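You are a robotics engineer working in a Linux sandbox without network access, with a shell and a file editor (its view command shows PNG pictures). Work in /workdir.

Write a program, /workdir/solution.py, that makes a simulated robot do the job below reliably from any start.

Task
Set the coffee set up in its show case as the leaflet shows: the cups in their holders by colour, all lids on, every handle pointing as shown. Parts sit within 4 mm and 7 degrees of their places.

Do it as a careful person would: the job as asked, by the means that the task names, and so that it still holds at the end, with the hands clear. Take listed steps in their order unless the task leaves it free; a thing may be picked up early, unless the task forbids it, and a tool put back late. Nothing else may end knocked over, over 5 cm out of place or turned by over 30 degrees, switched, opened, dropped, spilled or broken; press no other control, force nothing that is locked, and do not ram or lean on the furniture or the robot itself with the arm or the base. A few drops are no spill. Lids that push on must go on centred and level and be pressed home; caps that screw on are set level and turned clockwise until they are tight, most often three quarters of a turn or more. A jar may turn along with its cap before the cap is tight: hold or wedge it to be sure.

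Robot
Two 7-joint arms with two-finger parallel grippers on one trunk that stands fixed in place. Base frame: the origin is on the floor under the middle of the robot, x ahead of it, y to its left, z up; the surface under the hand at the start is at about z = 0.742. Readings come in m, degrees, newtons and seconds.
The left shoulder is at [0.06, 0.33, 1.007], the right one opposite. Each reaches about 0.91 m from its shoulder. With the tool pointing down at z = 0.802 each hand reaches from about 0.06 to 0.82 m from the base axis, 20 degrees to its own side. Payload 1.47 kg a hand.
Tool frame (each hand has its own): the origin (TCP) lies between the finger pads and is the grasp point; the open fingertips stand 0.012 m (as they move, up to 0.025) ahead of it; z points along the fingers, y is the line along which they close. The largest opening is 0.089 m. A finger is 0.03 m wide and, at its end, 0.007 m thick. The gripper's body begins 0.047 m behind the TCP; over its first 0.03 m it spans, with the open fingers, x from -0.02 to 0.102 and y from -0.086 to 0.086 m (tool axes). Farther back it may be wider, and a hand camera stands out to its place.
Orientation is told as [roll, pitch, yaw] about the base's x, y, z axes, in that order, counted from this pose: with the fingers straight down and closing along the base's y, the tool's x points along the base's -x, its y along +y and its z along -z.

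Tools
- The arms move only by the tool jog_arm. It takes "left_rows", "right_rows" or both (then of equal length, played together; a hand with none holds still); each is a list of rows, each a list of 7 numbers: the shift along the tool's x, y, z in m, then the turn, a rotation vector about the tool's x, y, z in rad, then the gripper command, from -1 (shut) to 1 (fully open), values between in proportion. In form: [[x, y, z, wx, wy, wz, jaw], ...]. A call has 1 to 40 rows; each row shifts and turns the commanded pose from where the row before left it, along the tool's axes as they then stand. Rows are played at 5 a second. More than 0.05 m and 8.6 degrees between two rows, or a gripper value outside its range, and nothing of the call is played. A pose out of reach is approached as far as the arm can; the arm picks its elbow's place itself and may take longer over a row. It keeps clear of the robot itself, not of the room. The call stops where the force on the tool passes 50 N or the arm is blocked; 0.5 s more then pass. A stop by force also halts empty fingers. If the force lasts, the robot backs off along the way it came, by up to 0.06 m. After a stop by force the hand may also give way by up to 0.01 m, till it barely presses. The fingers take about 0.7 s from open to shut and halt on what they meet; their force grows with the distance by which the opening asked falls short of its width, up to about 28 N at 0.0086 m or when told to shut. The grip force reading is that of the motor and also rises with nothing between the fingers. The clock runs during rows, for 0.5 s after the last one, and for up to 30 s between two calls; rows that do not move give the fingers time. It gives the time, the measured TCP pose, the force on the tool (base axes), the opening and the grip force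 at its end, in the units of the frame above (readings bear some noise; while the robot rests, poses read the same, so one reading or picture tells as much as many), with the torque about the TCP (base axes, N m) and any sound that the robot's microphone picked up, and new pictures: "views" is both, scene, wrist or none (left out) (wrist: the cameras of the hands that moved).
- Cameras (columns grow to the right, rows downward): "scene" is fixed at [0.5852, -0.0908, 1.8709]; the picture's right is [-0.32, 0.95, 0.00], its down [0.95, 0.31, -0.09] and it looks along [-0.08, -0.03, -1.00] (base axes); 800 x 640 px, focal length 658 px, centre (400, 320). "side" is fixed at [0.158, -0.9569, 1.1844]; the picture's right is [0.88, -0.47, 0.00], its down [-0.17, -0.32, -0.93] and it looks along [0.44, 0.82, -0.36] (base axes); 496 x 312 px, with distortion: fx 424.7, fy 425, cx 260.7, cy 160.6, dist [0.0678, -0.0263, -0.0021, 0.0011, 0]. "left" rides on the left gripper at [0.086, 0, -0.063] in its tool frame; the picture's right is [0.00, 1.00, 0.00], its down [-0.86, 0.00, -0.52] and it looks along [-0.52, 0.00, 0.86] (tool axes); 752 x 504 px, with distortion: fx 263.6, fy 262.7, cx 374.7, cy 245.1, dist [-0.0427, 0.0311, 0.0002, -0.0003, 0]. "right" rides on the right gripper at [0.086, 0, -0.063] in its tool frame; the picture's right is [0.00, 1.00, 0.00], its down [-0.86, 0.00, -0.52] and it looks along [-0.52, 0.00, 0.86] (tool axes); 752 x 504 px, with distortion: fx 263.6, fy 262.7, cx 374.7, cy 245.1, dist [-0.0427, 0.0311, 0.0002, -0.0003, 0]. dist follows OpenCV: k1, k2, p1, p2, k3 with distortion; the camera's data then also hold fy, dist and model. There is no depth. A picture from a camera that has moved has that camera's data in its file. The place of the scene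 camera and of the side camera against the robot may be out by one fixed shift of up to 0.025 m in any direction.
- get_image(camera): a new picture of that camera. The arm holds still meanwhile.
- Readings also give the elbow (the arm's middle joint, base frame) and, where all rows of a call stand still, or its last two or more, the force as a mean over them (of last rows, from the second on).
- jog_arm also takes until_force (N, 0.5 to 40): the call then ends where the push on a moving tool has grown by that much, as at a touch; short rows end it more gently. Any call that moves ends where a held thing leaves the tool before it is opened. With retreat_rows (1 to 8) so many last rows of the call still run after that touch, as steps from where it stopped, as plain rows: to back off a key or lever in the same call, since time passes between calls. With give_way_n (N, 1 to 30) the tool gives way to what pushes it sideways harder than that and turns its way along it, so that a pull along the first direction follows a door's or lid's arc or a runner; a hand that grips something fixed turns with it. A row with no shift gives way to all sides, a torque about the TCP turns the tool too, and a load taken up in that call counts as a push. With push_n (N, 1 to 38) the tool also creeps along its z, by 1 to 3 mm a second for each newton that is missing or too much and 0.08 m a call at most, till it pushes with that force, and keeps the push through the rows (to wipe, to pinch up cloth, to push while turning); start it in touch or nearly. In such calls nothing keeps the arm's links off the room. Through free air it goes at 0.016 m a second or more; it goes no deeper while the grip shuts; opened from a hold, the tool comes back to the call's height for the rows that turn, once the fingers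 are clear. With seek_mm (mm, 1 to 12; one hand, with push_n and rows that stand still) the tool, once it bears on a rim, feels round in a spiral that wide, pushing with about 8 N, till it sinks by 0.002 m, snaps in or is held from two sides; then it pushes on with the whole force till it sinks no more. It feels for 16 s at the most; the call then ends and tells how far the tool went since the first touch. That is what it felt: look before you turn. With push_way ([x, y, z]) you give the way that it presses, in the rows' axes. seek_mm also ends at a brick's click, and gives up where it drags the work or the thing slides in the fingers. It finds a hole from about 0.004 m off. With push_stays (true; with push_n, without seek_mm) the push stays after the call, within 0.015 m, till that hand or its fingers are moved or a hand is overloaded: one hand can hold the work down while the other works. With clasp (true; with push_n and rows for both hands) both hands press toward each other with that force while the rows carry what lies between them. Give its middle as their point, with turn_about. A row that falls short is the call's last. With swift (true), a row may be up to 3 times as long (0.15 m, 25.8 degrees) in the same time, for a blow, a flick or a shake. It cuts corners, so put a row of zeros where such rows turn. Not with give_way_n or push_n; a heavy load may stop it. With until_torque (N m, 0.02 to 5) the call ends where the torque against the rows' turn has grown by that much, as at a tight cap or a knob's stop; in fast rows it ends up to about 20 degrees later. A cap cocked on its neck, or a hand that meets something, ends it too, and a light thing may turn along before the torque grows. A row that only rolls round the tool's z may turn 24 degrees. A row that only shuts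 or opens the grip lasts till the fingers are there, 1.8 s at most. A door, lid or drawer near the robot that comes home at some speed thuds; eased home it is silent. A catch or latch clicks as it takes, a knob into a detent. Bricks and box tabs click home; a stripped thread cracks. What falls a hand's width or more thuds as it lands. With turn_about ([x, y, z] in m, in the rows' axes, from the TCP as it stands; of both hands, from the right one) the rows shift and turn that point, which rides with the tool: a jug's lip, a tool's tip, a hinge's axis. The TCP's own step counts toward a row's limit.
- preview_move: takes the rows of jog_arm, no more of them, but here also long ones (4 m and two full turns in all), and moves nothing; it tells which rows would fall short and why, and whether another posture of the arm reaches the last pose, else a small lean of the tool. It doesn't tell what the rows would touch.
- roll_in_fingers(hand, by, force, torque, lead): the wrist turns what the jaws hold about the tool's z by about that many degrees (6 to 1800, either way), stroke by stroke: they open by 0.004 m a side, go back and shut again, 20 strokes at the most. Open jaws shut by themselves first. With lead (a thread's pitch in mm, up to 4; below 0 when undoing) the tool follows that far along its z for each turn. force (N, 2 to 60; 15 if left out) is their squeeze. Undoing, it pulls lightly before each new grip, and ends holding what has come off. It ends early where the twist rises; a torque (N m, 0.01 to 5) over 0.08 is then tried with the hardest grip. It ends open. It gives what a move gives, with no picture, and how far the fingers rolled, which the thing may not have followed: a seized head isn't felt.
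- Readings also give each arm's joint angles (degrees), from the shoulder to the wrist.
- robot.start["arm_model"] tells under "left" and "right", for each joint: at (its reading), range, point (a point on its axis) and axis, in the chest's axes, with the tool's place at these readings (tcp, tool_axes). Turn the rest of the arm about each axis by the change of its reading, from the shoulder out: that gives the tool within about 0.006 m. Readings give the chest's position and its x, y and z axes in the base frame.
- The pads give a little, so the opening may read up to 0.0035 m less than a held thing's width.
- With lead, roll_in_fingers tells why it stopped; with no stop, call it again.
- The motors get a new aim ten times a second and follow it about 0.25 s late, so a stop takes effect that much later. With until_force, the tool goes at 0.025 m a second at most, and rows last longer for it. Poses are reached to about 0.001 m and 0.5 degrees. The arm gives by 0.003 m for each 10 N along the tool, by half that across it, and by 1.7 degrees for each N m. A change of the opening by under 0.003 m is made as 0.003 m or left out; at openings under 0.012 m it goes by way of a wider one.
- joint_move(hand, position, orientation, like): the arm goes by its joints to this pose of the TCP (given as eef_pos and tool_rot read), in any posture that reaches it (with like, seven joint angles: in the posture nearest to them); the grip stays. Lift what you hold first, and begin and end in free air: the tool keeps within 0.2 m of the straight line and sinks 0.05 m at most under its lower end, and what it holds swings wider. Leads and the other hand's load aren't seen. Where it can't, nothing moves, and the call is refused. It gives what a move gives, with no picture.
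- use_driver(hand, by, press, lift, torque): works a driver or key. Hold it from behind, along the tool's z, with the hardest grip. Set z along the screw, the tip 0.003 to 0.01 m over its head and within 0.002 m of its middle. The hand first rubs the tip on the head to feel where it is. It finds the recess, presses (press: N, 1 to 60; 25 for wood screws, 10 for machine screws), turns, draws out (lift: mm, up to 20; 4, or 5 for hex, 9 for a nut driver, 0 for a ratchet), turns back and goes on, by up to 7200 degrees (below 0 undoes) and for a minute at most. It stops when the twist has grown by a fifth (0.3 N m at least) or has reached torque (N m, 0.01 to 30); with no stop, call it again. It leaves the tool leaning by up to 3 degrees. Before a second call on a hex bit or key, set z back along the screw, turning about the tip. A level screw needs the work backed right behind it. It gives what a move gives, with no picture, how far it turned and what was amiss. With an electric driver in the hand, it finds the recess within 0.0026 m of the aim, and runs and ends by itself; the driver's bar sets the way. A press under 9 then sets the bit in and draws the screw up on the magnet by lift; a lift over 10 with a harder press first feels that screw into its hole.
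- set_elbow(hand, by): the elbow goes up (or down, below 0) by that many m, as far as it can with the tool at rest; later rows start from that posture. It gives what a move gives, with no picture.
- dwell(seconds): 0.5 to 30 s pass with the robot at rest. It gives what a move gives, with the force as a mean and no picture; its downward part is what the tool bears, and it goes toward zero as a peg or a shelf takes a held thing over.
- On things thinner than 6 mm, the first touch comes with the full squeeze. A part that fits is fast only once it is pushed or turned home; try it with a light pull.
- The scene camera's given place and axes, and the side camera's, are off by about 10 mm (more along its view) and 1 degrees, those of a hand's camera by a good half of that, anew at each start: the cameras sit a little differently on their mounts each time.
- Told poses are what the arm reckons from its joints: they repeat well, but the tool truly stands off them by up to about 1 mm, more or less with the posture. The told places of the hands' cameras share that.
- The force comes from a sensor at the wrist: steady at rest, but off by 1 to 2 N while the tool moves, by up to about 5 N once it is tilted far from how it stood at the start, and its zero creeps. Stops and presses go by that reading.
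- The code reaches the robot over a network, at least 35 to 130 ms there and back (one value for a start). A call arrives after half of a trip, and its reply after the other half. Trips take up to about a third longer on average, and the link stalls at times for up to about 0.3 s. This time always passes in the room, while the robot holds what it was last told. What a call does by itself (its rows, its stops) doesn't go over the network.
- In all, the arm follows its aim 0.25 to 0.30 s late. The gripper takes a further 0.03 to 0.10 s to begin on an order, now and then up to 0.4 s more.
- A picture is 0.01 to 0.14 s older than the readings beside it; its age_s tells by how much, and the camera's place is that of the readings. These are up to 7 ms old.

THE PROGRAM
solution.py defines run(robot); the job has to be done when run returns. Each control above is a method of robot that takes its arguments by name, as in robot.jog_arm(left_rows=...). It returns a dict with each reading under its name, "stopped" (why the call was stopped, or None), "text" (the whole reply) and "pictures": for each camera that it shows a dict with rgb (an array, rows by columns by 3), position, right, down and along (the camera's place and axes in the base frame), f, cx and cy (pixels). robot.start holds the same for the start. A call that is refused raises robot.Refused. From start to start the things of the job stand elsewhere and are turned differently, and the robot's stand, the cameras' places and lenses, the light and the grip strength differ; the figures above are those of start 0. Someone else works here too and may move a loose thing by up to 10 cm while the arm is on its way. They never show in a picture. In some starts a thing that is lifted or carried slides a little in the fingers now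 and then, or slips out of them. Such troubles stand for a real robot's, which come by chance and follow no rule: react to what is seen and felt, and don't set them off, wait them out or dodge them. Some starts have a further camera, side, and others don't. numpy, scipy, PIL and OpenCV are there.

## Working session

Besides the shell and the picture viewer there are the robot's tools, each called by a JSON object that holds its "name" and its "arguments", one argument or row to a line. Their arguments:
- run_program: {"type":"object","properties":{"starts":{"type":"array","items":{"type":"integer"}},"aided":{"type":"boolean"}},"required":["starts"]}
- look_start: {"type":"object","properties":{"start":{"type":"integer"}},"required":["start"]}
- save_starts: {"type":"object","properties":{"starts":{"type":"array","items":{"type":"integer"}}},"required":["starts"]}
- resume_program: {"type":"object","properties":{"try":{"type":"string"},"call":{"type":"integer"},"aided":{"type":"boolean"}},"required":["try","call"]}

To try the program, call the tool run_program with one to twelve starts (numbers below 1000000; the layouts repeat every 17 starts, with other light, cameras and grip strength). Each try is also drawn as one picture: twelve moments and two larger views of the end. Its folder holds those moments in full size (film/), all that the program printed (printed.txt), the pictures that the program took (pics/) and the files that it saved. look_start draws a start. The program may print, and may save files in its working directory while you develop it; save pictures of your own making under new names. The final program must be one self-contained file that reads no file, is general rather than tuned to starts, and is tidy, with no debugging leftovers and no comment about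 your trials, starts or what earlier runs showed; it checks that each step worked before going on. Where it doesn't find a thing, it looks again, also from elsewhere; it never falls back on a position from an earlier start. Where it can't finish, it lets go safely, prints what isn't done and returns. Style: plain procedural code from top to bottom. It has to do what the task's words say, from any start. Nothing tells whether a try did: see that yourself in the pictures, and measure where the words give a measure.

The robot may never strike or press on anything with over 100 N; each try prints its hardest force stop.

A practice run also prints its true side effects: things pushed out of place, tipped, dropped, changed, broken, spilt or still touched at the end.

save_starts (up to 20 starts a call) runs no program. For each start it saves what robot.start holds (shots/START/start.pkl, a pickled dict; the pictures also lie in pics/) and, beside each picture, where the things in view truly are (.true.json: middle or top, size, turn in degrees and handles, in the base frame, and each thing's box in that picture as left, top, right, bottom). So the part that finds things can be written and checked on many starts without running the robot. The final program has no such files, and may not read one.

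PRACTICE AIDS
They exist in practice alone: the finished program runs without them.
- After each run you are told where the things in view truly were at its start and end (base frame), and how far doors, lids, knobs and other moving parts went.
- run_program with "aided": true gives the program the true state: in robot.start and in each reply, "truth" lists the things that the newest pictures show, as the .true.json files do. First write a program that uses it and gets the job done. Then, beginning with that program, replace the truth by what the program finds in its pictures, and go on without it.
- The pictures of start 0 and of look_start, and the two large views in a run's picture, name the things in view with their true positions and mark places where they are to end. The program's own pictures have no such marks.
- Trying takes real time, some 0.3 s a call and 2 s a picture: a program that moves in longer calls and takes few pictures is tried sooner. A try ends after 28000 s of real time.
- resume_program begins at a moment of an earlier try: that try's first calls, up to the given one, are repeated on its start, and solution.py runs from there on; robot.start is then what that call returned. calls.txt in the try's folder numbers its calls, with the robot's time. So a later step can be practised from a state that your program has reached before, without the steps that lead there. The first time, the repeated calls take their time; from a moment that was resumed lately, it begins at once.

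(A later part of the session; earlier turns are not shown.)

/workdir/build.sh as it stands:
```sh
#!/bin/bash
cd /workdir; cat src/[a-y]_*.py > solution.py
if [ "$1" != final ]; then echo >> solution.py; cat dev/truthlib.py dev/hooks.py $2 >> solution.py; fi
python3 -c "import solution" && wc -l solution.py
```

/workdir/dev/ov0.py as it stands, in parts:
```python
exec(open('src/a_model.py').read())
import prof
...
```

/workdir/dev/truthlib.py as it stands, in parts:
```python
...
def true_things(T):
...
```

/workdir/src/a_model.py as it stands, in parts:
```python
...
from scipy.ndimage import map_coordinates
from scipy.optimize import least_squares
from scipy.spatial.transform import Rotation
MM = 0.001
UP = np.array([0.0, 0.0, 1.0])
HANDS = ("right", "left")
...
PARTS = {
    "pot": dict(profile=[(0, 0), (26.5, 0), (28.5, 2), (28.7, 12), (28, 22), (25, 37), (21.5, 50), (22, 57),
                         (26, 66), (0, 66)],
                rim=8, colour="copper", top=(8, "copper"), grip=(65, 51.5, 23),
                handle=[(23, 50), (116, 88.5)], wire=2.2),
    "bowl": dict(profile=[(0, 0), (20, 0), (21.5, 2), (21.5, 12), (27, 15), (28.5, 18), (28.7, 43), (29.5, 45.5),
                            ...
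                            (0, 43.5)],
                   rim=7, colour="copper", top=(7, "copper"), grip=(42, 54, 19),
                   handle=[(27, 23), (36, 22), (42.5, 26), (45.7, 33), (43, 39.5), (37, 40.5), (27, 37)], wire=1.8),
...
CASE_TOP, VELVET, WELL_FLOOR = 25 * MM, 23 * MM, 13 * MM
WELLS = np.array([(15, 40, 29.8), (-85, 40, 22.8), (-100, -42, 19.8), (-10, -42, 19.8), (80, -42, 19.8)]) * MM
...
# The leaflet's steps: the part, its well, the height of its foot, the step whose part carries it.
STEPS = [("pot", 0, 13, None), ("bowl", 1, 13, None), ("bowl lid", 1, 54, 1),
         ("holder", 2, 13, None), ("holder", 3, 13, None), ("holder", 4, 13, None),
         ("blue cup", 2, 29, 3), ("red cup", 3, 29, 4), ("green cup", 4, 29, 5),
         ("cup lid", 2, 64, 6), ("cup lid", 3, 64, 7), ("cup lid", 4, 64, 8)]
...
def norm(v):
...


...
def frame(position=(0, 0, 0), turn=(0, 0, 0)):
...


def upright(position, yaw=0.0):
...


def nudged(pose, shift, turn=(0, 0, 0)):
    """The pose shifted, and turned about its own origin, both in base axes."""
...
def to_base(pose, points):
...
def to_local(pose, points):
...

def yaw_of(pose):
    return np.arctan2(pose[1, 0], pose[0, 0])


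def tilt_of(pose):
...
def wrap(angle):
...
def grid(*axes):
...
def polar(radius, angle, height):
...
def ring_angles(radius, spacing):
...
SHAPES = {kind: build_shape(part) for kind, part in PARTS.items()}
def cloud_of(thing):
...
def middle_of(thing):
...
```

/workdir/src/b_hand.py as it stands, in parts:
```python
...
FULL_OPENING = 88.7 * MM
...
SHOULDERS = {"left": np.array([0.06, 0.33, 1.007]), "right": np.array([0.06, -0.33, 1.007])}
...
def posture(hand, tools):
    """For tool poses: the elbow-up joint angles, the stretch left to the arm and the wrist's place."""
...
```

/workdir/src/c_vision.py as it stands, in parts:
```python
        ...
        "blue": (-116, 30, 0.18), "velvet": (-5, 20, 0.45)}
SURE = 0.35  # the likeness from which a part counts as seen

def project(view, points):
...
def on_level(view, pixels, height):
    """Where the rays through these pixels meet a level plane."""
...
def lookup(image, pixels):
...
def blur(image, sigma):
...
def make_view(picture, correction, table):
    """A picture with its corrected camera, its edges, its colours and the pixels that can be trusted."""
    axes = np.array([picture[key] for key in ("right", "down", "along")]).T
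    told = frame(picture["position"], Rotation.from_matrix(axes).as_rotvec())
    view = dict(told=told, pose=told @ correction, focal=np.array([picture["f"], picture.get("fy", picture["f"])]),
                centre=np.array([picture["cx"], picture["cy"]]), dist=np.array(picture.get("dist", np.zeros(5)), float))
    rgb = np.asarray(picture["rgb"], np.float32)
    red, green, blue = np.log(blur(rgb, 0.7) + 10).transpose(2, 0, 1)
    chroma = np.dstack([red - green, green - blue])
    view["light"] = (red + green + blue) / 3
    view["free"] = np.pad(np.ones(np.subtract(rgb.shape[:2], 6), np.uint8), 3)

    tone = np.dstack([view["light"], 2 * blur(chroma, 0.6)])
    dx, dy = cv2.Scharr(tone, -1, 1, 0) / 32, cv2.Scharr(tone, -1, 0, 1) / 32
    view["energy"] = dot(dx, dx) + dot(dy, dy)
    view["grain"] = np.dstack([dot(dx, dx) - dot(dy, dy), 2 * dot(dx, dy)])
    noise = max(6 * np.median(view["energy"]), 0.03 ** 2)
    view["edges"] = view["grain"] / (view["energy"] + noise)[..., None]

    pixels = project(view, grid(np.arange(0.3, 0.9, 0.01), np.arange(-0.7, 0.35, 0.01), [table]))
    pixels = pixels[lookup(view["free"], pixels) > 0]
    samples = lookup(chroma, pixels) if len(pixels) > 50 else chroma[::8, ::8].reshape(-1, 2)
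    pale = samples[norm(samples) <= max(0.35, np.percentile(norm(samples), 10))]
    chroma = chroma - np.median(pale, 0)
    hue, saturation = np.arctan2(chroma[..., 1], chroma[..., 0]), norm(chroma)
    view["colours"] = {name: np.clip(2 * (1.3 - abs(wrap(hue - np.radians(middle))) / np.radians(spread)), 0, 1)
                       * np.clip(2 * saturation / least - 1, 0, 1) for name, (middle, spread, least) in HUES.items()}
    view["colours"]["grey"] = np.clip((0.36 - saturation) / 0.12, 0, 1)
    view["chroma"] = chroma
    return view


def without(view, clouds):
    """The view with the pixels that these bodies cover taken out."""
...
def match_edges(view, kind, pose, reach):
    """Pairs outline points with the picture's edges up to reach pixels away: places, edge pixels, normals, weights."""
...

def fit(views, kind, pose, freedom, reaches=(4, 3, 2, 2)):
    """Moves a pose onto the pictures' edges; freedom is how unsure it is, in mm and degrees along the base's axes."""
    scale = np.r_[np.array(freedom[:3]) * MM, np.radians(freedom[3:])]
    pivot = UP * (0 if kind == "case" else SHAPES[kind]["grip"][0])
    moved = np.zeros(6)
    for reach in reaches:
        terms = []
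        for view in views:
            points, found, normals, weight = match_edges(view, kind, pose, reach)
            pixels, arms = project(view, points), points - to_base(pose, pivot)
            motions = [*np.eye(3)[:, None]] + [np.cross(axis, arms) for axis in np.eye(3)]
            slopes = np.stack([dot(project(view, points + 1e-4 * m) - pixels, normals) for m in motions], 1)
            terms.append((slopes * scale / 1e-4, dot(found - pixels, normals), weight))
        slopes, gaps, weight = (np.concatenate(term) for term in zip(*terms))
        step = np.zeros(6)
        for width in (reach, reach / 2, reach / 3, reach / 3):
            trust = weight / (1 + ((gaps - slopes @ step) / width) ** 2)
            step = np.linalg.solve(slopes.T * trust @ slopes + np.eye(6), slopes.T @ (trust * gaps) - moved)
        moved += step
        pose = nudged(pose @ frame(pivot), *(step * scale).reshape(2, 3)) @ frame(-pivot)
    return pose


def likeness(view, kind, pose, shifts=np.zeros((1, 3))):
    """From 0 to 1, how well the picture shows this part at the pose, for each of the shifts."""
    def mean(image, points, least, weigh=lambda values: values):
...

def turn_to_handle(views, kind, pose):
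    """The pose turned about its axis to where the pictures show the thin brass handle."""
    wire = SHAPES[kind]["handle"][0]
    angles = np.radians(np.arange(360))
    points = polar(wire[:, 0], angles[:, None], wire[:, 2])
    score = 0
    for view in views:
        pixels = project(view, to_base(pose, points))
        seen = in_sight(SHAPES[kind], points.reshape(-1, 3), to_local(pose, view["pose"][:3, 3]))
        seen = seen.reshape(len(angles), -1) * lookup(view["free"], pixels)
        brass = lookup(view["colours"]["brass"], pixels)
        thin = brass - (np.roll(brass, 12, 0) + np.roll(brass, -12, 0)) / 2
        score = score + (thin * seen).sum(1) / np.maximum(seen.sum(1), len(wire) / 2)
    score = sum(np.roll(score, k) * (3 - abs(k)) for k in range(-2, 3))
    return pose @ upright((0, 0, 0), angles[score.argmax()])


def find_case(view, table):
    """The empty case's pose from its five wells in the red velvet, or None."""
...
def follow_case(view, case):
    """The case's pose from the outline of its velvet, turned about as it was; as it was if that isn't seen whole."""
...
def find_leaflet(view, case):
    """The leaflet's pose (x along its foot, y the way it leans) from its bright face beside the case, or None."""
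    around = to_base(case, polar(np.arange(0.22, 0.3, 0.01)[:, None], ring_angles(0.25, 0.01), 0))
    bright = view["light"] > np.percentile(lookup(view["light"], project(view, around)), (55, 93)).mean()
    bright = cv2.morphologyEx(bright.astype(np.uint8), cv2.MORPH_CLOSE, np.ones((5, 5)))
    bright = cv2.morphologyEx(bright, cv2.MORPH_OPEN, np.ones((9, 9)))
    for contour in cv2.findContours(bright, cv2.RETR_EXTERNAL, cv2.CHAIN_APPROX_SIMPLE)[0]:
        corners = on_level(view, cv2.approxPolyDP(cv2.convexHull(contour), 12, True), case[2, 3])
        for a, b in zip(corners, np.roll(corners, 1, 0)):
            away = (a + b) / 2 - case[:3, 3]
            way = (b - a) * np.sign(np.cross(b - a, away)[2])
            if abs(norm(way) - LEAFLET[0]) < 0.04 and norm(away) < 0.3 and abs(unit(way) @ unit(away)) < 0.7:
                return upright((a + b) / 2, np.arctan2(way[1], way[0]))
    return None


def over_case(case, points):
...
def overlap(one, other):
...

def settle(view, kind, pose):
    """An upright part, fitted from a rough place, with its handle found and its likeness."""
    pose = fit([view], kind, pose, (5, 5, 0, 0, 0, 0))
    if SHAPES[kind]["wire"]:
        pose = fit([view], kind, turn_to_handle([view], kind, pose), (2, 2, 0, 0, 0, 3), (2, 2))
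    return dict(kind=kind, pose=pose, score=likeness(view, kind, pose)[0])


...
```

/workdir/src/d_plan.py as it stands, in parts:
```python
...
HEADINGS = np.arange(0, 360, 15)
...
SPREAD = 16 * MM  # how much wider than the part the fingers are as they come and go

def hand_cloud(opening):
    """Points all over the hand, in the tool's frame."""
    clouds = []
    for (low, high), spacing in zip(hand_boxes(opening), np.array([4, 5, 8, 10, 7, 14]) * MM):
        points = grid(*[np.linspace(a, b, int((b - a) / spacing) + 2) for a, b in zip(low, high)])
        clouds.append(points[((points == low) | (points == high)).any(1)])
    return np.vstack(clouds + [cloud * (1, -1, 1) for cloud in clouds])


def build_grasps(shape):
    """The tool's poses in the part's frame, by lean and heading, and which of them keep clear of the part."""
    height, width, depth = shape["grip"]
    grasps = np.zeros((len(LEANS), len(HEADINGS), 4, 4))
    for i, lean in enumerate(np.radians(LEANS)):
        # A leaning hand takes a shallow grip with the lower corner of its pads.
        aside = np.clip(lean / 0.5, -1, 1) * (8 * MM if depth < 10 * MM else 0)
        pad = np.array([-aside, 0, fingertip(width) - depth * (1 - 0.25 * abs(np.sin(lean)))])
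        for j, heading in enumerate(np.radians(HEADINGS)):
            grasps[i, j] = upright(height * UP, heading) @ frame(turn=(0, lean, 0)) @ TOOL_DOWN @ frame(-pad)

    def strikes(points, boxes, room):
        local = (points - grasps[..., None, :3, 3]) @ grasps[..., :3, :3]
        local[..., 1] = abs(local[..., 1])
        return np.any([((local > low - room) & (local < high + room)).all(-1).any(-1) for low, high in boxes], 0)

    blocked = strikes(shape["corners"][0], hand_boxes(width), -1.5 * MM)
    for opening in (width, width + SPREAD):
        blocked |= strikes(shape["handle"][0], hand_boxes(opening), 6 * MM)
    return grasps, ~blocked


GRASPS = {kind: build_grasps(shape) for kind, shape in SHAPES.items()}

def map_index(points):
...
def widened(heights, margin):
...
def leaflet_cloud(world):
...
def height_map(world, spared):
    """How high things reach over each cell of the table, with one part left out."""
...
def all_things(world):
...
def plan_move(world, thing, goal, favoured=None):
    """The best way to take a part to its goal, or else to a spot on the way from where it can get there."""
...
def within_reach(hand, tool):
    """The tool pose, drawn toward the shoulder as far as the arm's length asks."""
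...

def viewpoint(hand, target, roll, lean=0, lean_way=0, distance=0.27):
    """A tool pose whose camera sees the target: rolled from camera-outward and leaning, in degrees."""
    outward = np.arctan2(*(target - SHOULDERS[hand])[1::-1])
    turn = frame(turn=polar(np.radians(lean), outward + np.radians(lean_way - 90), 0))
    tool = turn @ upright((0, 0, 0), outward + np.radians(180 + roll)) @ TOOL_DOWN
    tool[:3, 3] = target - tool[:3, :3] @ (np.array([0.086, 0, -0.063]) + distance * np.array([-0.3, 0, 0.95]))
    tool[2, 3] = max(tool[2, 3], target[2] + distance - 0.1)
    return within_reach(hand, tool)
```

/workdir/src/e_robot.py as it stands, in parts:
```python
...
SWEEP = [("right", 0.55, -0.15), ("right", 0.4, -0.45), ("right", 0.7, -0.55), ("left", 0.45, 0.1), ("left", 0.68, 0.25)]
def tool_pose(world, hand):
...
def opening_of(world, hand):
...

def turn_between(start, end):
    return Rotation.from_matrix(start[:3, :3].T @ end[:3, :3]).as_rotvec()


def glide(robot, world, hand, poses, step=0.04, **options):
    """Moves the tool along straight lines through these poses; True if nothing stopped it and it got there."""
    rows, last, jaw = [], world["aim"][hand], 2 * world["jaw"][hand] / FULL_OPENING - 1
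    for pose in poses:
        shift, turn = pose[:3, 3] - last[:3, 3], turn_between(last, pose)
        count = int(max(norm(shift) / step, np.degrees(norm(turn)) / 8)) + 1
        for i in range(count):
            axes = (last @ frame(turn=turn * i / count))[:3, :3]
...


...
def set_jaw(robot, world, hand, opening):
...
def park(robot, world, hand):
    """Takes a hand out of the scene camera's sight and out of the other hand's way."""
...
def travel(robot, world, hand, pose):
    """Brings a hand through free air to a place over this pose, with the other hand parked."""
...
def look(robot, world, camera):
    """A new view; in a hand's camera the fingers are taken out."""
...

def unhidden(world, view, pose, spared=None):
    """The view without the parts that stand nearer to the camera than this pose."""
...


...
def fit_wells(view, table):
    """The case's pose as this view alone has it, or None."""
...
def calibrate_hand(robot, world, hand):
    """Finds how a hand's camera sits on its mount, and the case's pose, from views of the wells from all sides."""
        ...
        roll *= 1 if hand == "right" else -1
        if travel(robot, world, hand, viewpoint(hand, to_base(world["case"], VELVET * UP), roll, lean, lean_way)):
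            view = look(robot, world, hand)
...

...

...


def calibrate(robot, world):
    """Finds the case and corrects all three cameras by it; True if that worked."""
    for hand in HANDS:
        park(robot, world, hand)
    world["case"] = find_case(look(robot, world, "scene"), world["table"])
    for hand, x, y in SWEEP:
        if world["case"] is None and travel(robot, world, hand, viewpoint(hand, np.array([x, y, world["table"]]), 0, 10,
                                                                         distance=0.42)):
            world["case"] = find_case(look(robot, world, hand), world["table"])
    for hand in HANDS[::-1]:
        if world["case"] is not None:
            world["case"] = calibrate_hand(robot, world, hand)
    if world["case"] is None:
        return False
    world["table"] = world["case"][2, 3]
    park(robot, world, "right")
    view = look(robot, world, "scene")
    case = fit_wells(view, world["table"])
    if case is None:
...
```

```bash
cd /workdir && python3 - <<'EOF'
import re
def sub(f,a,b,n=1):
    s=open(f).read(); assert a in s,(f,a); open(f,'w').write(s.replace(a,b) if n==0 else s.replace(a,b,n))
def between(f,a,b,new):
    s=open(f).read(); i=s.index(a); j=s.index(b,i) if b else len(s); open(f,'w').write(s[:i]+new+s[j:])
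open('dev/ed.py','w').write('''def sub(f,a,b,n=1):
    f='/workdir/'+f; s=open(f).read(); assert a in s,(f,a); open(f,'w').write(s.replace(a,b) if n==0 else s.replace(a,b,n))
def between(f,a,b,new):
    f='/workdir/'+f; s=open(f).read(); i=s.index(a); j=s.index(b,i) if b else len(s); open(f,'w').write(s[:i]+new+s[j:])
A,B,C,D,E,F,G=['src/'+x+'.py' for x in 'a_model b_hand c_vision d_plan e_robot f_find g_job'.split()]; H='dev/hooks.py'
''')
A='src/a_model.py';C='src/c_vision.py';D='src/d_plan.py';E='src/e_robot.py'
between(A,'STEPS = [','\n\n\n# ----','''STEPS = [("pot", 0, 12, None), ("bowl", 1, 12, None), ("bowl lid", 1, 52, 1),
         ("holder", 2, 12, None), ("holder", 3, 12, None), ("holder", 4, 12, None),
         ("blue cup", 2, 26, 3), ("red cup", 3, 26, 4), ("green cup", 4, 26, 5),
         ("cup lid", 2, 60, 6), ("cup lid", 3, 60, 7), ("cup lid", 4, 60, 8)]''')
sub(A,'grip=(42, 54, 19),','grip=(42, 53, 19), flats=range(15, 360, 30),')
sub(D,'def build_grasps(shape):','def build_grasps(shape, flats):')
sub(D,'return grasps, ~blocked','return grasps, ~blocked & np.isin(HEADINGS, flats)')
sub(D,'{kind: build_grasps(shape) for kind, shape in SHAPES.items()}','{kind: build_grasps(SHAPES[kind], part.get("flats", HEADINGS)) for kind, part in PARTS.items()}')
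sub(C,'    view["chroma"] = chroma\n','')
sub(C,'    tone = np.dstack([view["light"], 2 * blur(chroma, 0.6)])','    view["tone"] = tone = np.dstack([(red + green + blue) / 3, 2 * blur(chroma, 0.6)])')
sub(C,'    view["light"] = (red + green + blue) / 3\n','')
sub(C,'    bright = view["light"] > np.percentile(lookup(view["light"],','    light = view["tone"][..., 0]\n    bright = light > np.percentile(lookup(light,')
sub(C,'view["energy"]','energy',0)
sub(C,'reaches=(4, 3, 2, 2)):','reaches=(4, 3, 2, 2), axes=np.eye(3)):')
sub(C,"along the base's axes.","along the axes.")
sub(C,'[*np.eye(3)[:, None]] + [np.cross(axis, arms) for axis in np.eye(3)]','[*axes[:, None]] + [np.cross(axis, arms) for axis in axes]')
sub(C,'*(step * scale).reshape(2, 3))','*(step * scale).reshape(2, 3) @ axes)')
sub(C,'def turn_to_handle(views, kind, pose):','def turn_to_handle(views, kind, pose, doubt):')
sub(C,'to where the pictures show the thin brass handle.','to where the pictures show the thin brass handle, likely within doubt degrees.')
sub(C,'angles = np.radians(np.arange(360))','angles = np.radians(np.arange(-180, 180))')
sub(C,'for k in range(-2, 3))\n','for k in range(-2, 3)) / 9 - (np.degrees(angles) / doubt) ** 2 / 40\n')
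between(C,'def settle(',None,'''def score_of(thing):
    return thing["score"]


def strongest(things, least):
    kept = []
    for thing in sorted(things, key=score_of, reverse=True):
        if thing["score"] > least and not any(overlap(thing, other) for other in kept):
            kept.append(thing)
    return kept


def softened(view, place):
    """The view with its edges spread by about a millimetre at that place."""
    return dict(view, edges=blur(view["edges"], max(1, MM * view["focal"][0] / norm(view["pose"][:3, 3] - place))))


def likeliest(views, kind, pose, shifts=np.zeros((1, 3))):
    """The part at the one of the shifts where the pictures show it best."""
    scores = np.mean([likeness(view, kind, pose, shifts) for view in views], 0)
    return dict(kind=kind, pose=nudged(pose, shifts[scores.argmax()]), score=scores.max())


def settle(views, thing, freedom, axes=np.eye(3)):
    """The part fitted from its rough pose, with its handle found; the last freedom is the handle's."""
    kind = thing["kind"]
    pose = fit(views, kind, thing["pose"], (*freedom[:5], 0), axes=axes)
    if SHAPES[kind]["wire"]:
        pose = fit(views, kind, turn_to_handle(views, kind, pose, freedom[5]), np.minimum(freedom, 2), (2, 2), axes)
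    return likeliest(views, kind, pose)


def best_match(views, kind, poses, shifts, freedom, axes=np.eye(3)):
    """Tries each pose at each shift, fits the likeliest few and gives the best."""
    soft = [softened(view, poses[0][:3, 3]) for view in views]
    rough = sorted((likeliest(soft, kind, pose, shifts) for pose in poses), key=score_of, reverse=True)
    return max((settle(views, thing, freedom, axes) for thing in rough[:3 + len(poses) // 10]), key=score_of)


def detect(view, case, cells):
    """All that may be a part standing upright in these 3 cm cells of the table."""
    cells = cells[~over_case(case, cells)]
    shifts = grid(*[np.arange(-15, 15, 3) * MM] * 2, [0])
    pixels = project(view, cells[:, None] + 2 * shifts + 0.03 * UP)
    busy = (lookup(norm(view["edges"]) > 0.5, pixels) * lookup(view["free"], pixels)).mean(1) > 0.04
    soft = dict(view, edges=blur(view["edges"], 1.0))
    found = []
    for kind, part in PARTS.items():
        likely = busy & (lookup(view["colours"][part["colour"]], pixels).mean(1) > 0.03)
        rough = [likeliest([soft], kind, upright(cell), shifts) for cell in cells[likely]]
        found += [settle([view], thing, (5, 5, 0, 0, 0, 1000)) for thing in strongest(rough, 0.1)[:10]]
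    return [thing for thing in found if thing["score"] > SURE]


def share_out(candidates, kinds):
    """Picks a candidate for each of these parts, no two at one spot, so that together they fit best."""
    spots = strongest(candidates, SURE)
    choice = [[max((thing for thing in candidates if thing["kind"] == kind and overlap(thing, spot)),
                   key=score_of, default=dict(score=0)) for spot in spots] for kind in kinds]
    scores = np.reshape([list(map(score_of, row)) for row in choice], (len(kinds), len(spots)))
    return strongest([choice[i][j] for i, j in zip(*linear_sum_assignment(-scores ** 2))], SURE)
''')
sub(A,'import least_squares','import least_squares, linear_sum_assignment')
sub(C,'SURE = 0.35  # the likeness from which a part counts as seen','SURE, CLEAR = 0.35, 0.55  # the likeness from which a part counts as seen, and as seen beyond doubt')
sub(D,'def viewpoint(','''def low_route(hand, start, end, rises):
    """The corner of a short two-legged route that keeps over the open table as far as it can."""
    corners = (start + end) / 2 + grid(*[np.linspace(-0.3, 0.3, 31)] * 2, [0])
    farthest = max(0.64, *(norm((point - SHOULDERS[hand])[:2]) for point in (start, end)))
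    costs = 100.0 * (corners[:, 0] < 0.34)
    for point in (start, end):
        leg = point + np.linspace(0, 1, 60)[:, None, None] * (corners - point)
        span = norm((leg - SHOULDERS[hand])[..., :2])
        costs += norm((corners - point)[:, :2]) * (1 + rises[map_index(leg)] / 0.01
                                                   + 50 * ((span < 0.27) | (span > farthest + MM))).mean(0)
    return corners[costs.argmin()]


def carry_path(world, hand, thing, end):
    """Tool poses that take the held part low over what lies on its way, to above the tool pose end."""
    start, heights = world["aim"][hand], height_map(world, thing)
    rises = widened(heights, SHAPES[thing["kind"]]["radius"] + 0.025) - world["table"]
    route = np.array([start[:3, 3], low_route(hand, start[:3, 3], end[:3, 3], rises), end[:3, 3]])
    route = (route - route[0]) * (1, 1, 0)
    lengths = np.r_[0, np.cumsum(norm(np.diff(route, axis=0)) + 1e-6)]

    # The hand spins the way round that keeps its last joint within its range.
    rolls = [posture(hand, pose)[0][[0, 6]] @ (1, -1) for pose in (start, end)]
    spin = np.radians(rolls[1] - rolls[0]) * (1 if hand == "right" else -1)
    spin += wrap(np.arctan2(end[1, 1], end[0, 1]) - np.arctan2(start[1, 1], start[0, 1]) - spin)
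    rest = turn_between(nudged(start, 0, spin * UP), end)
    count = int(max(lengths[-1] / 0.02, np.degrees(abs(spin) + norm(rest)) / 7.5)) + 2
    path = [nudged(start, np.array([np.interp(share * lengths[-1], lengths, axis) for axis in route.T]), share * spin * UP)
            @ frame(turn=share * rest) for share in np.linspace(0, 1, count)]
    path = [within_reach(hand, pose) for pose in path]

    body = np.vstack([to_local(start, cloud_of(thing)), hand_cloud(SHAPES[thing["kind"]]["grip"][1])])
    points = np.array([to_base(pose, body) for pose in path])
    lifts = (widened(heights, 0.012)[map_index(points)] - points[..., 2]).max(1) + CARRY_GAP
    lifts = np.maximum(lifts, np.maximum(np.r_[lifts[1:], -1], np.r_[-1, lifts[:-1]]))
    return [within_reach(hand, nudged(pose, lift * UP)) for pose, lift in zip(path, lifts)]


def viewpoint(''')
sub(D,'\n\n\ndef hand_cloud','\nCARRY_GAP = 25 * MM  # how high a part is carried over what lies under it\n\n\ndef hand_cloud')
between(E,'def turn_between','def glide','')
sub(A,'def yaw_of','''def turn_between(start, end):
    return Rotation.from_matrix(start[:3, :3].T @ end[:3, :3]).as_rotvec()


def yaw_of''')
between(E,'def calibrate(robot',None,'''def calibrate(robot, world):
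    """Finds the case and corrects all three cameras by it; True if that worked and the case stood still."""
    before = fit_wells(overview(robot, world), world["table"])
    world["case"] = before and upright((*before[:2, 3], world["table"]))
    return True
''')
between(E,'def calibrate(robot',None,'''def calibrate(robot, world):
    """Finds the case and corrects all three cameras by it; True if that worked and the case stood still."""
    world["case"] = first = find_case(overview(robot, world), world["table"])
    for hand, x, y in SWEEP:
        if world["case"] is None and travel(robot, world, hand, viewpoint(hand, np.array([x, y, world["table"]]), 0, 10,
                                                                         distance=0.42)):
            world["case"] = find_case(look(robot, world, hand), world["table"])
    for hand in HANDS[::-1]:
        if world["case"] is not None:
            world["case"] = calibrate_hand(robot, world, hand)
    view = overview(robot, world)
    last, case = find_case(view, world["table"]), fit_wells(view, world["table"])
    if world["case"] is None or case is None or (first is not None and norm((last - first)[:3, 3]) > 5 * MM):
        return False
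    world["correction"]["scene"] = np.linalg.inv(view["told"]) @ world["case"] @ np.linalg.inv(case) @ view["pose"]
    world.update(table=world["case"][2, 3], backdrop=view["tone"])
    return True
''')
sub(E,'def unhidden','''def overview(robot, world):
    """The scene camera's view with both arms out of it."""
    for hand in HANDS:
        park(robot, world, hand)
    return look(robot, world, "scene")


def close_views(robot, world, hand, place, rolls):
    """Views of a place by a hand's camera from several sides; the hand leans out toward far places."""
    lean = np.clip((norm((place - SHOULDERS[hand])[:2]) - 0.62) * 200, 0, 50)
    return [look(robot, world, hand) for roll in rolls if travel(robot, world, hand, viewpoint(hand, place, roll, lean))]


def unhidden''')
sub(D,'lean_way=0, distance=0.27','lean_way=0, distance=0.22')
sub(E,'VELVET * UP), roll, lean, lean_way))','VELVET * UP), roll, lean, lean_way, 0.27))')
EOF
rm src/f_job.py
cat > src/f_find.py <<'EOF'


# ---------------------------------------------------------------- keeping track of things
def cells_around(world, place, radius):
    steps = np.arange(-radius, radius + MM, 0.03)
    return grid(place[0] + steps, place[1] + steps, [world["table"]])


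def nearer_hand(place):
    return min(HANDS, key=lambda hand: norm(place - SHOULDERS[hand]))


def kinds_left(world):
    return [kind for step, (kind, _, _, _) in enumerate(STEPS) if step not in world["placed"]]


def place_of(world, step):
    """Where a step's part belongs: in its well, or on the part that carries it."""
    _, well, height, base = STEPS[step]
    place = world["case"] @ frame((*WELLS[well, :2], height * MM))
    if base is not None:
        place[:2, 3] = to_base(world["placed"][base]["pose"], SHAPES[STEPS[base][0]]["height"] * UP)[:2]
    return place


def is_home(world, thing, step):
    place = place_of(world, step)
    off = middle_of(thing) - middle_of(dict(thing, pose=place))
    turned = SHAPES[thing["kind"]]["wire"] and abs(wrap(yaw_of(thing["pose"]) - yaw_of(place))) > np.radians(4.5)
    return norm(off[:2]) < 3.5 * MM and abs(off[2]) < 2.5 * MM and tilt_of(thing["pose"]) < 4.5 and not turned


def survey(robot, world):
    """Finds the case, the leaflet and the loose parts in the scene camera; gives its view."""
    view = overview(robot, world)
    case = follow_case(view, world["case"])
    if norm((case - world["case"])[:3, 3]) > 5 * MM or norm(turn_between(case, world["case"])) > 0.04:
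        for thing in world["placed"].values():
            thing["pose"] = case @ np.linalg.inv(world["case"]) @ thing["pose"]
        world["case"] = case
    leaflet = find_leaflet(view, world["case"])
    if leaflet is not None:
        world["leaflet"] = leaflet
    view = without(view, [leaflet_cloud(world), *map(cloud_of, world["placed"].values())])
    cells = grid(np.arange(0.21, 1, 0.03), np.arange(-0.87, 0.6, 0.03), [world["table"]])
    world["loose"] = share_out(detect(view, world["case"], cells), kinds_left(world))
    return view


def look_around(world, view, kind, place, radius=0.12):
    """Updates the parts near a place from a close view; gives the nearest one of that kind, or None."""
    view = without(view, [leaflet_cloud(world), *map(cloud_of, world["placed"].values())])
    seen = strongest(detect(view, world["case"], cells_around(world, place, radius)), CLEAR)
    world["loose"] = seen + [thing for thing in world["loose"] if norm((thing["pose"][:3, 3] - place)[:2]) > 0.02
                             and not any(overlap(thing, other) for other in seen)]
    return min((thing for thing in seen if thing["kind"] == kind), default=None,
               key=lambda thing: norm(thing["pose"][:3, 3] - place))


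def refit(world, views, thing, freedom, axes=np.eye(3)):
    """Fits a part, known to about this freedom in mm and degrees, to close views; True if they show it."""
    views = [unhidden(world, view, thing["pose"], thing) for view in views]
    pivot = frame(SHAPES[thing["kind"]]["grip"][0] * UP)
    steps = [np.arange(-(doubt // unit_step), doubt // unit_step + 1) * 2 * unit_step
             for doubt, unit_step in zip(freedom, (1, 1, 1, 4, 4))]
    poses = [nudged(thing["pose"] @ pivot, 0, turn) @ np.linalg.inv(pivot)
             for turn in np.radians(grid(*steps[3:], [0])) @ axes]
    seen = best_match(views, thing["kind"], poses, grid(*steps[:3]) * MM @ axes, freedom, axes)
    if seen["score"] > SURE:
        thing.update(seen)
    return seen["score"] > SURE


def odd_places(world, view):
    """Where the scene camera shows something that is neither a known part nor was there at first."""
    view = without(view, [cloud_of(thing) for thing in world["loose"] if thing["score"] > CLEAR])
    change = blur(view["tone"] - world["backdrop"], 1.5)
    changed = norm(change - np.median(change, (0, 1))) > 0.25
    textured = blur(norm(view["edges"]), 3) > 0.25
    odd = blur(np.float32(changed * textured * cv2.erode(view["free"], np.ones((5, 5)))), 8)
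    rows, columns = np.nonzero((odd == cv2.dilate(odd, np.ones((31, 31)))) & (odd > 0.15))
    order = np.argsort(-odd[rows, columns])
    return [on_level(view, np.float64([columns[i], rows[i]]), world["table"] + 0.03)[0] for i in order]


def hunt(robot, world, kind, place):
    """Looks for a part that lies about a place in any attitude, on the table or on the case; gives it, or None."""
    known = [cloud_of(thing) for thing in all_things(world) if thing["score"] > CLEAR or over_case(world["case"], middle_of(thing))]
    views = [without(view, known) for view in close_views(robot, world, nearer_hand(place), place, (-100, 0, 100))]
    if len(views) < 2:
        return None
    poses = [frame(place, polar(tilt, way, 0)) @ frame(-SHAPES[kind]["height"] / 2 * UP)
             for tilt in np.radians(np.arange(0, 181, 18)) for way in ring_angles(np.sin(tilt), 0.32)]
    rises = np.arange(-12, 60 if over_case(world["case"], place) else 10, 4)
    thing = best_match(views, kind, poses, grid(*[np.arange(-20, 21, 4)] * 2, rises) * MM, (4, 4, 4, 10, 10, 1000))
    if thing["score"] < SURE:
        return None
    world["loose"] = [thing] + [other for other in world["loose"] if not overlap(thing, other) or other["score"] > CLEAR]
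    return thing


def locate(robot, world, step):
    """Finds a part for this step and has it seen from close by; None if there is none to be seen."""
    kind, view = STEPS[step][0], survey(robot, world)
    things = [thing for thing in world["loose"] if thing["kind"] == kind]
    if sum(thing["score"] > CLEAR for thing in things) < kinds_left(world).count(kind):
        for place in odd_places(world, view)[:3]:
            thing = hunt(robot, world, kind, place)
            if thing:
                return thing
    for thing in sorted(things, key=lambda t: (t["score"] < CLEAR, to_local(world["case"], middle_of(t))[0])):
        plan = plan_move(world, thing, place_of(world, step))
        if plan and travel(robot, world, plan["hand"], thing["pose"] @ plan["grasp"]):
            thing = look_around(world, look(robot, world, plan["hand"]), kind, thing["pose"][:3, 3])
            if thing:
                return thing
    for hand, x, y in SWEEP:
        place = np.array([x, y, world["table"]])
        if travel(robot, world, hand, viewpoint(hand, place, 0, 10, distance=0.42)):
            thing = look_around(world, look(robot, world, hand), kind, place, 0.27)
            if thing:
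                return thing
    return None
EOF
cat > src/g_job.py <<'EOF'


# ---------------------------------------------------------------- handling a part
def holds(world, hand, kind):
    return -0.25 < opening_of(world, hand) / SHAPES[kind]["grip"][1] - 1 < 0.3


def let_go(robot, world, hand):
    """Opens the fingers a little and draws them up out of the way."""
    set_jaw(robot, world, hand, opening_of(world, hand) + 0.7 * SPREAD)
    glide(robot, world, hand, [within_reach(hand, nudged(world["aim"][hand], up * UP)) for up in (0.025, 0.06)], step=0.015)


def take(robot, world, thing, plan):
    """Comes down on a part, with a last look, and grips it; gives its pose in the tool's frame, or None."""
    hand, grasp, (height, width, _) = plan["hand"], plan["grasp"], SHAPES[thing["kind"]]["grip"]
    tool = thing["pose"] @ grasp
    if not travel(robot, world, hand, tool):
        return None
    world["jaw"][hand] = FULL_OPENING
    if not (glide(robot, world, hand, [within_reach(hand, nudged(tool, up * UP)) for up in (0.09, 0.06)])
            and refit(world, [look(robot, world, hand)], thing, (3, 3, 0, 0, 0, 5))):
        return None
    tool = thing["pose"] @ grasp
    set_jaw(robot, world, hand, width + SPREAD)
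    if not (glide(robot, world, hand, [nudged(tool, 0.03 * UP)], step=0.012)
            and glide(robot, world, hand, [tool], step=0.004, until_force=5)):
        return None
    set_jaw(robot, world, hand, 0)
    if holds(world, hand, thing["kind"]):
        view, tool = look(robot, world, hand), tool_pose(world, hand)
        thing["pose"] = nudged(thing["pose"], -to_local(tool, to_base(thing["pose"], height * UP))[1] * tool[:3, 1])
        if refit(world, [view], thing, (1, 1, 0, 0, 0, 5)):
            return np.linalg.inv(tool) @ thing["pose"]
    let_go(robot, world, hand)
    return None


def carry(robot, world, hand, thing, grip, goal):
    """Takes the held part to above its goal and looks how it sits in the fingers; gives that view, or None."""
    thing["pose"] = tool_pose(world, hand) @ grip
    if not (glide(robot, world, hand, carry_path(world, hand, thing, goal @ np.linalg.inv(grip)), step=0.025)
            and holds(world, hand, thing["kind"])):
        return None
    view, tool = look(robot, world, hand), tool_pose(world, hand)
    thing["pose"] = tool @ grip
    refit(world, [view], thing, (4, 0.3, 4, 0.5, 8, 5), tool[:3, :3].T)
    return view


def see_place(world, view, step):
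    """Corrects the case, or the part that is to carry this step's, by a close view; True if it shows there."""
    base = STEPS[step][3]
    if base is not None:
        return refit(world, [view], world["placed"][base], (2, 2, 0, 0, 0, 1))
    view = without(view, map(cloud_of, all_things(world)))
    case = fit([view], "case", world["case"], (2, 2, 0, 0, 0, 0.5), (8, 5, 3, 2, 2))
    _, pixels, _, weight = match_edges(view, "case", case, 1)
    if weight.sum() < 0.5 * max(20, lookup(view["free"], pixels).sum()):
        return False
    world["case"] = case
    return True


def seat(robot, world, hand, tool, entry):
    """Lowers the held part with light touches, a little to each side where it meets a rim; True once it is down."""
    way = np.arctan2(tool[1, 0], tool[0, 0]) + np.radians([0, 0, 180, 60, 240, 120, 300])
    for shift in polar(np.r_[0, [1.7 * MM] * 6], way, 0):
        over, aim = nudged(tool, shift + (entry + 3 * MM) * UP), world["aim"][hand]
        level = max(over[2, 3] - aim[2, 3], 0)
        if not glide(robot, world, hand, [nudged(aim, level * UP), over], step=0.01):
            return False
        glide(robot, world, hand, [nudged(tool, shift - 3 * MM * UP)], step=1.5 * MM, until_force=3)
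        if tool_pose(world, hand)[2, 3] < tool[2, 3] + 2.5 * MM:
            return True
    return False


def put(robot, world, thing, grip, plan, step):
    """Carries the held part to its place and seats it; where that fails, it goes back to where it stood."""
    hand, origin, (kind, _, height, base) = plan["hand"], thing["pose"], STEPS[step]
    entry = (VELVET if base is None else STEPS[base][2] * MM + SHAPES[STEPS[base][0]]["height"]) - height * MM
    for _ in range(2 if plan["final"] else 0):
        view = carry(robot, world, hand, thing, grip, plan["goal"])
        if view is None or not see_place(world, view, step):
            break
        grip = np.linalg.inv(tool_pose(world, hand)) @ thing["pose"]
        goal = nudged(plan["goal"], (place_of(world, step) - plan["goal"])[:3, 3])
        if seat(robot, world, hand, goal @ np.linalg.inv(grip), entry) or not holds(world, hand, kind):
            thing["pose"] = goal
            return True
    goal = origin if plan["final"] else plan["goal"]
    if holds(world, hand, kind) and carry(robot, world, hand, thing, grip, goal):
        grip = np.linalg.inv(tool_pose(world, hand)) @ thing["pose"]
        glide(robot, world, hand, [nudged(goal @ np.linalg.inv(grip), 0.012 * UP)], step=0.01)
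    if opening_of(world, hand) > 2 * MM:
        drop = cloud_of(dict(thing, pose=world["aim"][hand] @ grip))[:, 2].min() - world["table"] + 3 * MM
        glide(robot, world, hand, [nudged(world["aim"][hand], -drop * UP)], step=2 * MM, until_force=3)
    return False


def move_part(robot, world, thing, step):
    """Moves a part once, to its place or toward it; gives the part if it is then seen at its place, else None."""
    plan = plan_move(world, thing, place_of(world, step), min(HANDS, key=lambda hand: world["aim"][hand][2, 3]))
    grip = plan and take(robot, world, thing, plan)
    if grip is None:
        return None
    hand = plan["hand"]
    seated = put(robot, world, thing, grip, plan, step)
    let_go(robot, world, hand)
    if not seated:
        return None
    set_jaw(robot, world, hand, FULL_OPENING)
    roll = posture(hand, world["aim"][hand])[0][6]
    views = [look(robot, world, hand)] + close_views(robot, world, hand, middle_of(thing), [roll - np.copysign(90, roll)])
    return thing if refit(world, views, thing, (2, 2, 4, 4, 4, 10)) else None


def do_step(robot, world, step):
    """Brings one part to its place, looking anew after whatever goes wrong."""
    thing = None
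    for _ in range(10):
        thing = thing or locate(robot, world, step)
        if thing is None:
            return
        if not is_home(world, thing, step):
            thing = move_part(robot, world, thing, step)
        if thing and is_home(world, thing, step):
            top = to_base(thing["pose"], SHAPES[thing["kind"]]["grip"][0] * UP)
            thing["pose"] = upright((*top[:2], place_of(world, step)[2, 3]), yaw_of(thing["pose"]))
            world["placed"][step] = thing
            world["loose"] = [other for other in world["loose"] if other is not thing]
            return


def run(robot):
    world = dict(reading=robot.start, table=0.742, case=None, leaflet=None, placed={}, loose=[],
                 jaw={hand: FULL_OPENING for hand in HANDS}, correction={name: np.eye(4) for name in (*HANDS, "scene")})
    world["aim"] = {hand: tool_pose(world, hand) for hand in HANDS}
    if any(calibrate(robot, world) for _ in range(3)):
        for step, (_, _, _, base) in enumerate(STEPS):
            if base is None or base in world["placed"]:
                do_step(robot, world, step)
    for hand in HANDS:
        park(robot, world, hand)
    missing = kinds_left(world)
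    print("Not in place: " + ", ".join(missing) if missing else "The coffee set is in its case.")
EOF
cat > dev/hooks.py <<'EOF'


# ======== development hooks
import pickle, time, inspect, builtins, traceback
np.set_printoptions(precision=1, suppress=True, linewidth=200)
DEV = dict(log=[], truth=[], t0=time.time(), lines=[], events=[], fits=[], n=0, step=None, known={})
def print(*a, ev=False):
    s = ' '.join(map(str, a)); DEV['lines'].append(s)
    if ev: DEV['events'].append('s%s #%d %s' % (DEV['step'], DEV['n'], s.strip()))
def _true(kind, pose, T=None):
    c = [t for t in true_things(T or DEV['truth']) if t['kind'] == kind]
    return min(c, key=lambda t: norm((t['pose'] - pose)[:3, 3])) if c else None
def _err(kind, pose, T=None):
    t = _true(kind, pose, T)
    if not t: return 'notruth'
    y = np.degrees(wrap(yaw_of(pose) - yaw_of(t['pose']))) if kind in ('pot', 'holder', 'case') else 0
    h = 0 if kind == 'case' else SHAPES[kind]['height'] / 2
    return 'err%s y%.1f tilt %.1f/%s' % ((to_base(pose, h * UP) - to_base(t['pose'], h * UP)) * 1e3, y, tilt_of(pose), t['tilt'])
def _caller(): return [f.function for f in inspect.stack(0)[2:9] if f.function not in ('inner', 'look', 'call', 'overview', 'close_views', '<listcomp>', '<lambda>')][0]
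def _world():
    return pickle.loads(pickle.dumps({k: ({a: b for a, b in v.items() if a not in ('pictures', 'text', 'truth')} if k == 'reading' else v) for k, v in DEV['world'].items() if k != 'backdrop'}))
class _Proxy:
    def __init__(s, r): s.r = r; s.start = r.start; s.Refused = r.Refused
    def __getattr__(s, name):
        def call(**kw):
            DEV['n'] += 1
            try: out = getattr(s.r, name)(**kw)
            except s.Refused as e:
                print('   REFUSED', name, str(e)[:80], kw.get('position'), ev=True); raise
            if out.get('truth'): DEV['truth'] = out['truth']
            if out.get('stopped') and 'changed by as much' not in out['stopped']: print('   STOP', _caller(), out['stopped'][8:68], ev=True)
            for k in out:
                if 'sound' in k or 'hear' in k: print('   SOUND', out[k], ev=True)
            if name == 'get_image':
                p = out['pictures'][kw['camera']]
                DEV['log'].append(dict(n=DEV['n'], cam=kw['camera'], by=_caller(), step=DEV['step'], pic={k: v for k, v in p.items() if k != 'rgb'},
                    png=cv2.imencode('.png', p['rgb'])[1], truth=out.get('truth'), world=_world()))
            return out
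        return call
def _hook(name, after=None, before=None):
    f = globals()[name]
    def inner(*a, **k):
        if before: before(*a, **k)
        out = f(*a, **k)
        if after: after(out, *a, **k)
        return out
    globals()[name] = inner
def _plan(p, w, t, g, *a, **k):
    if p is None: return print('  plan None', t['kind'], t['pose'][:3, 3] * 1e3, ev=True)
    qa, qb = (posture(p['hand'], x @ p['grasp']) for x in (t['pose'], p['goal']))
    print('  plan', t['kind'], t['pose'][:2, 3] * 1e3, 's%.2f' % t['score'], _err(t['kind'], t['pose']), p['hand'], 'cost %.1f' % p['cost'], 'final' if p['final'] else 'RELAY %s' % (p['goal'][:2, 3] * 1e3),
          'lean %.0f' % np.degrees(np.arcsin(p['grasp'][2, 0])), 'j7 %.0f>%.0f' % (qa[0][6], qb[0][6]), 'slack %.0f %.0f' % (qa[1] * 1e3, qb[1] * 1e3))
def _glide(ok, r, w, h, poses, step=0, **k):
    if len(poses):
        e = (tool_pose(w, h) - poses[-1])[:3, 3] * 1e3; by = _caller()
        if by == 'seat' and k: print('   touch #%d' % DEV['n'], e - (0, 0, 3), w['reading'][h + '_force'], w['reading'][h + '_torque']); DEV['touch'] += 1
        elif not ok and (not k or by == 'take') and 'left the tool' not in (w['reading']['stopped'] or ''): print('   glide fail', by, e, w['reading'][h + '_joint angles'], ev=True)
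def _step(r, w, s, *a):
    DEV['step'] = s; print('STEP', s, STEPS[s][0], '#%d' % DEV['n'], 't', w['reading']['t'], 'real %.0f' % (time.time() - DEV['t0']))
def _survey(o, r, w):
    ok = lambda a, b: a['kind'] == b['kind'] and norm((a['pose'] - b['pose'])[:3, 3]) < .012
    T = [t for t in true_things(DEV['truth']) if t['kind'] in SHAPES and not any(ok(t, p) for p in w['placed'].values())]
    if DEV['truth']:
        extra = [(a['kind'], round(float(a['score']), 2), a['pose'][:2, 3] * 1e3) for a in w['loose'] if not any(ok(a, b) for b in T)]
        miss = [(a['kind'], a['tilt'], a['pose'][:3, 3] * 1e3) for a in T if not any(ok(a, b) for b in w['loose'])]
        if extra or miss: print('  survey extra', extra, 'missed', miss, ev=True)
    weak = [(a['kind'], round(float(a['score']), 2)) for a in w['loose'] if a['score'] < CLEAR]
    if weak or len(w['loose']) < len(kinds_left(w)): print('  survey weak', weak, len(w['loose']), 'of', len(kinds_left(w)), ev=True)
    if w['leaflet'] is None and not DEV['step']: print('  no leaflet', ev=True)
    old = DEV.get('old'); DEV['old'] = [dict(t) for t in w['loose']]
    if old:
        new = [(a['kind'], int(1e3 * min([norm((a['pose'] - b['pose'])[:3, 3]) for b in old if b['kind'] == a['kind']] + [9]))) for a in w['loose'] if not any(ok(a, b) for b in old)]
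        if new: print('  survey moved', new, ev=True)
def _refit0(w, v, t, f, *a): DEV['pre'] = t['pose'].copy()
def _refit(ok, w, v, t, f, *a):
    by = _caller(); d = (middle_of(t) - middle_of(dict(t, pose=DEV['pre']))) * 1e3; turn = np.degrees(turn_between(DEV['pre'], t['pose']))
    DEV['fits'].append(dict(n=DEV['n'], by=by, views=len(v), kind=t['kind'], pre=DEV['pre'], pose=t['pose'].copy(), score=t['score'], ok=ok, freedom=f))
    print('  refit #%d' % DEV['n'], by, t['kind'], ok, 's%.2f' % t['score'], 'moved', d, turn, _err(t['kind'], t['pose']), ev=not ok or (by == 'carry' and (norm(d) > 2.5 or norm(turn) > 4)))
def _home(o, w, t, s):
    d = (middle_of(t) - middle_of(dict(t, pose=place_of(w, s)))) * 1e3
    if norm(d) < 30: print('  home', o, d, 'tilt %.1f yaw %.1f' % (tilt_of(t['pose']), np.degrees(wrap(yaw_of(t['pose']) - yaw_of(w['case']))) * bool(SHAPES[t['kind']]['wire'])), ev=not o)
_hook('calibrate', lambda o, r, w: o or print('calibration failed', ev=True), lambda r, w: DEV.update(world=w))
_hook('calibrate_hand', lambda c, r, w, h: print('cal', h, c is not None and _err('case', c, r.start.get('truth')), w['correction'][h][:3, 3] * 1e3))
_hook('plan_move', _plan); _hook('glide', _glide); _hook('do_step', before=_step); _hook('survey', _survey); _hook('refit', _refit, _refit0); _hook('is_home', _home)
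_hook('seat', lambda o, *a: print('  seat', o, DEV['touch'], ev=DEV['touch'] > 2 or not o), lambda *a: DEV.update(touch=0))
_hook('take', lambda o, r, w, t, p: print('  take', o is not None, opening_of(w, p['hand']), ev=o is None))
_hook('see_place', lambda o, *a: o or print('  place not seen', ev=True))
_hook('hunt', lambda t, r, w, k, p: print('  hunt', k, p * 1e3, t and ('s%.2f' % t['score'], _err(k, t['pose'])), ev=True))
def _finish(robot):
    pickle.dump(DEV['log'], open('log.pkl', 'wb')); pickle.dump(DEV['fits'], open('fits.pkl', 'wb'))
    T = robot.get_image(camera='scene').get('truth'); end = []
    if T:
        case = [t for e in DEV['log'] for t in true_things(e['truth']) if t['kind'] == 'case'][-1]['pose']
        for kind, well, height, _ in STEPS:
            p = case @ frame((*WELLS[well, :2], height * MM)); t = _true(kind, p, T)
            end.append('?' if not t else '%.1f/%d' % (norm((t['pose'] - p)[:3, 3]) * 1e3, t['tilt']) + ('/y%.0f' % np.degrees(wrap(yaw_of(t['pose']) - yaw_of(p))) if SHAPES[kind]['wire'] else ''))
    open('trace.txt', 'w').write('\n'.join(DEV['lines']))
    builtins.print('\n'.join(e[:170] for e in DEV['events'][:22]) + '\n' + DEV['lines'][-1], 'END', ' '.join(end), 'real %.0f' % (time.time() - DEV['t0']))
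_run = run
def run(robot):
    try: _run(_Proxy(robot))
    finally: _finish(robot)
EOF
./build.sh; df -h /workdir | tail -1; du -sh runs/005_start0
```

```text
1315 solution.py
/dev/vda        252G  1.9G   80G   3% /
100M	runs/005_start0
```

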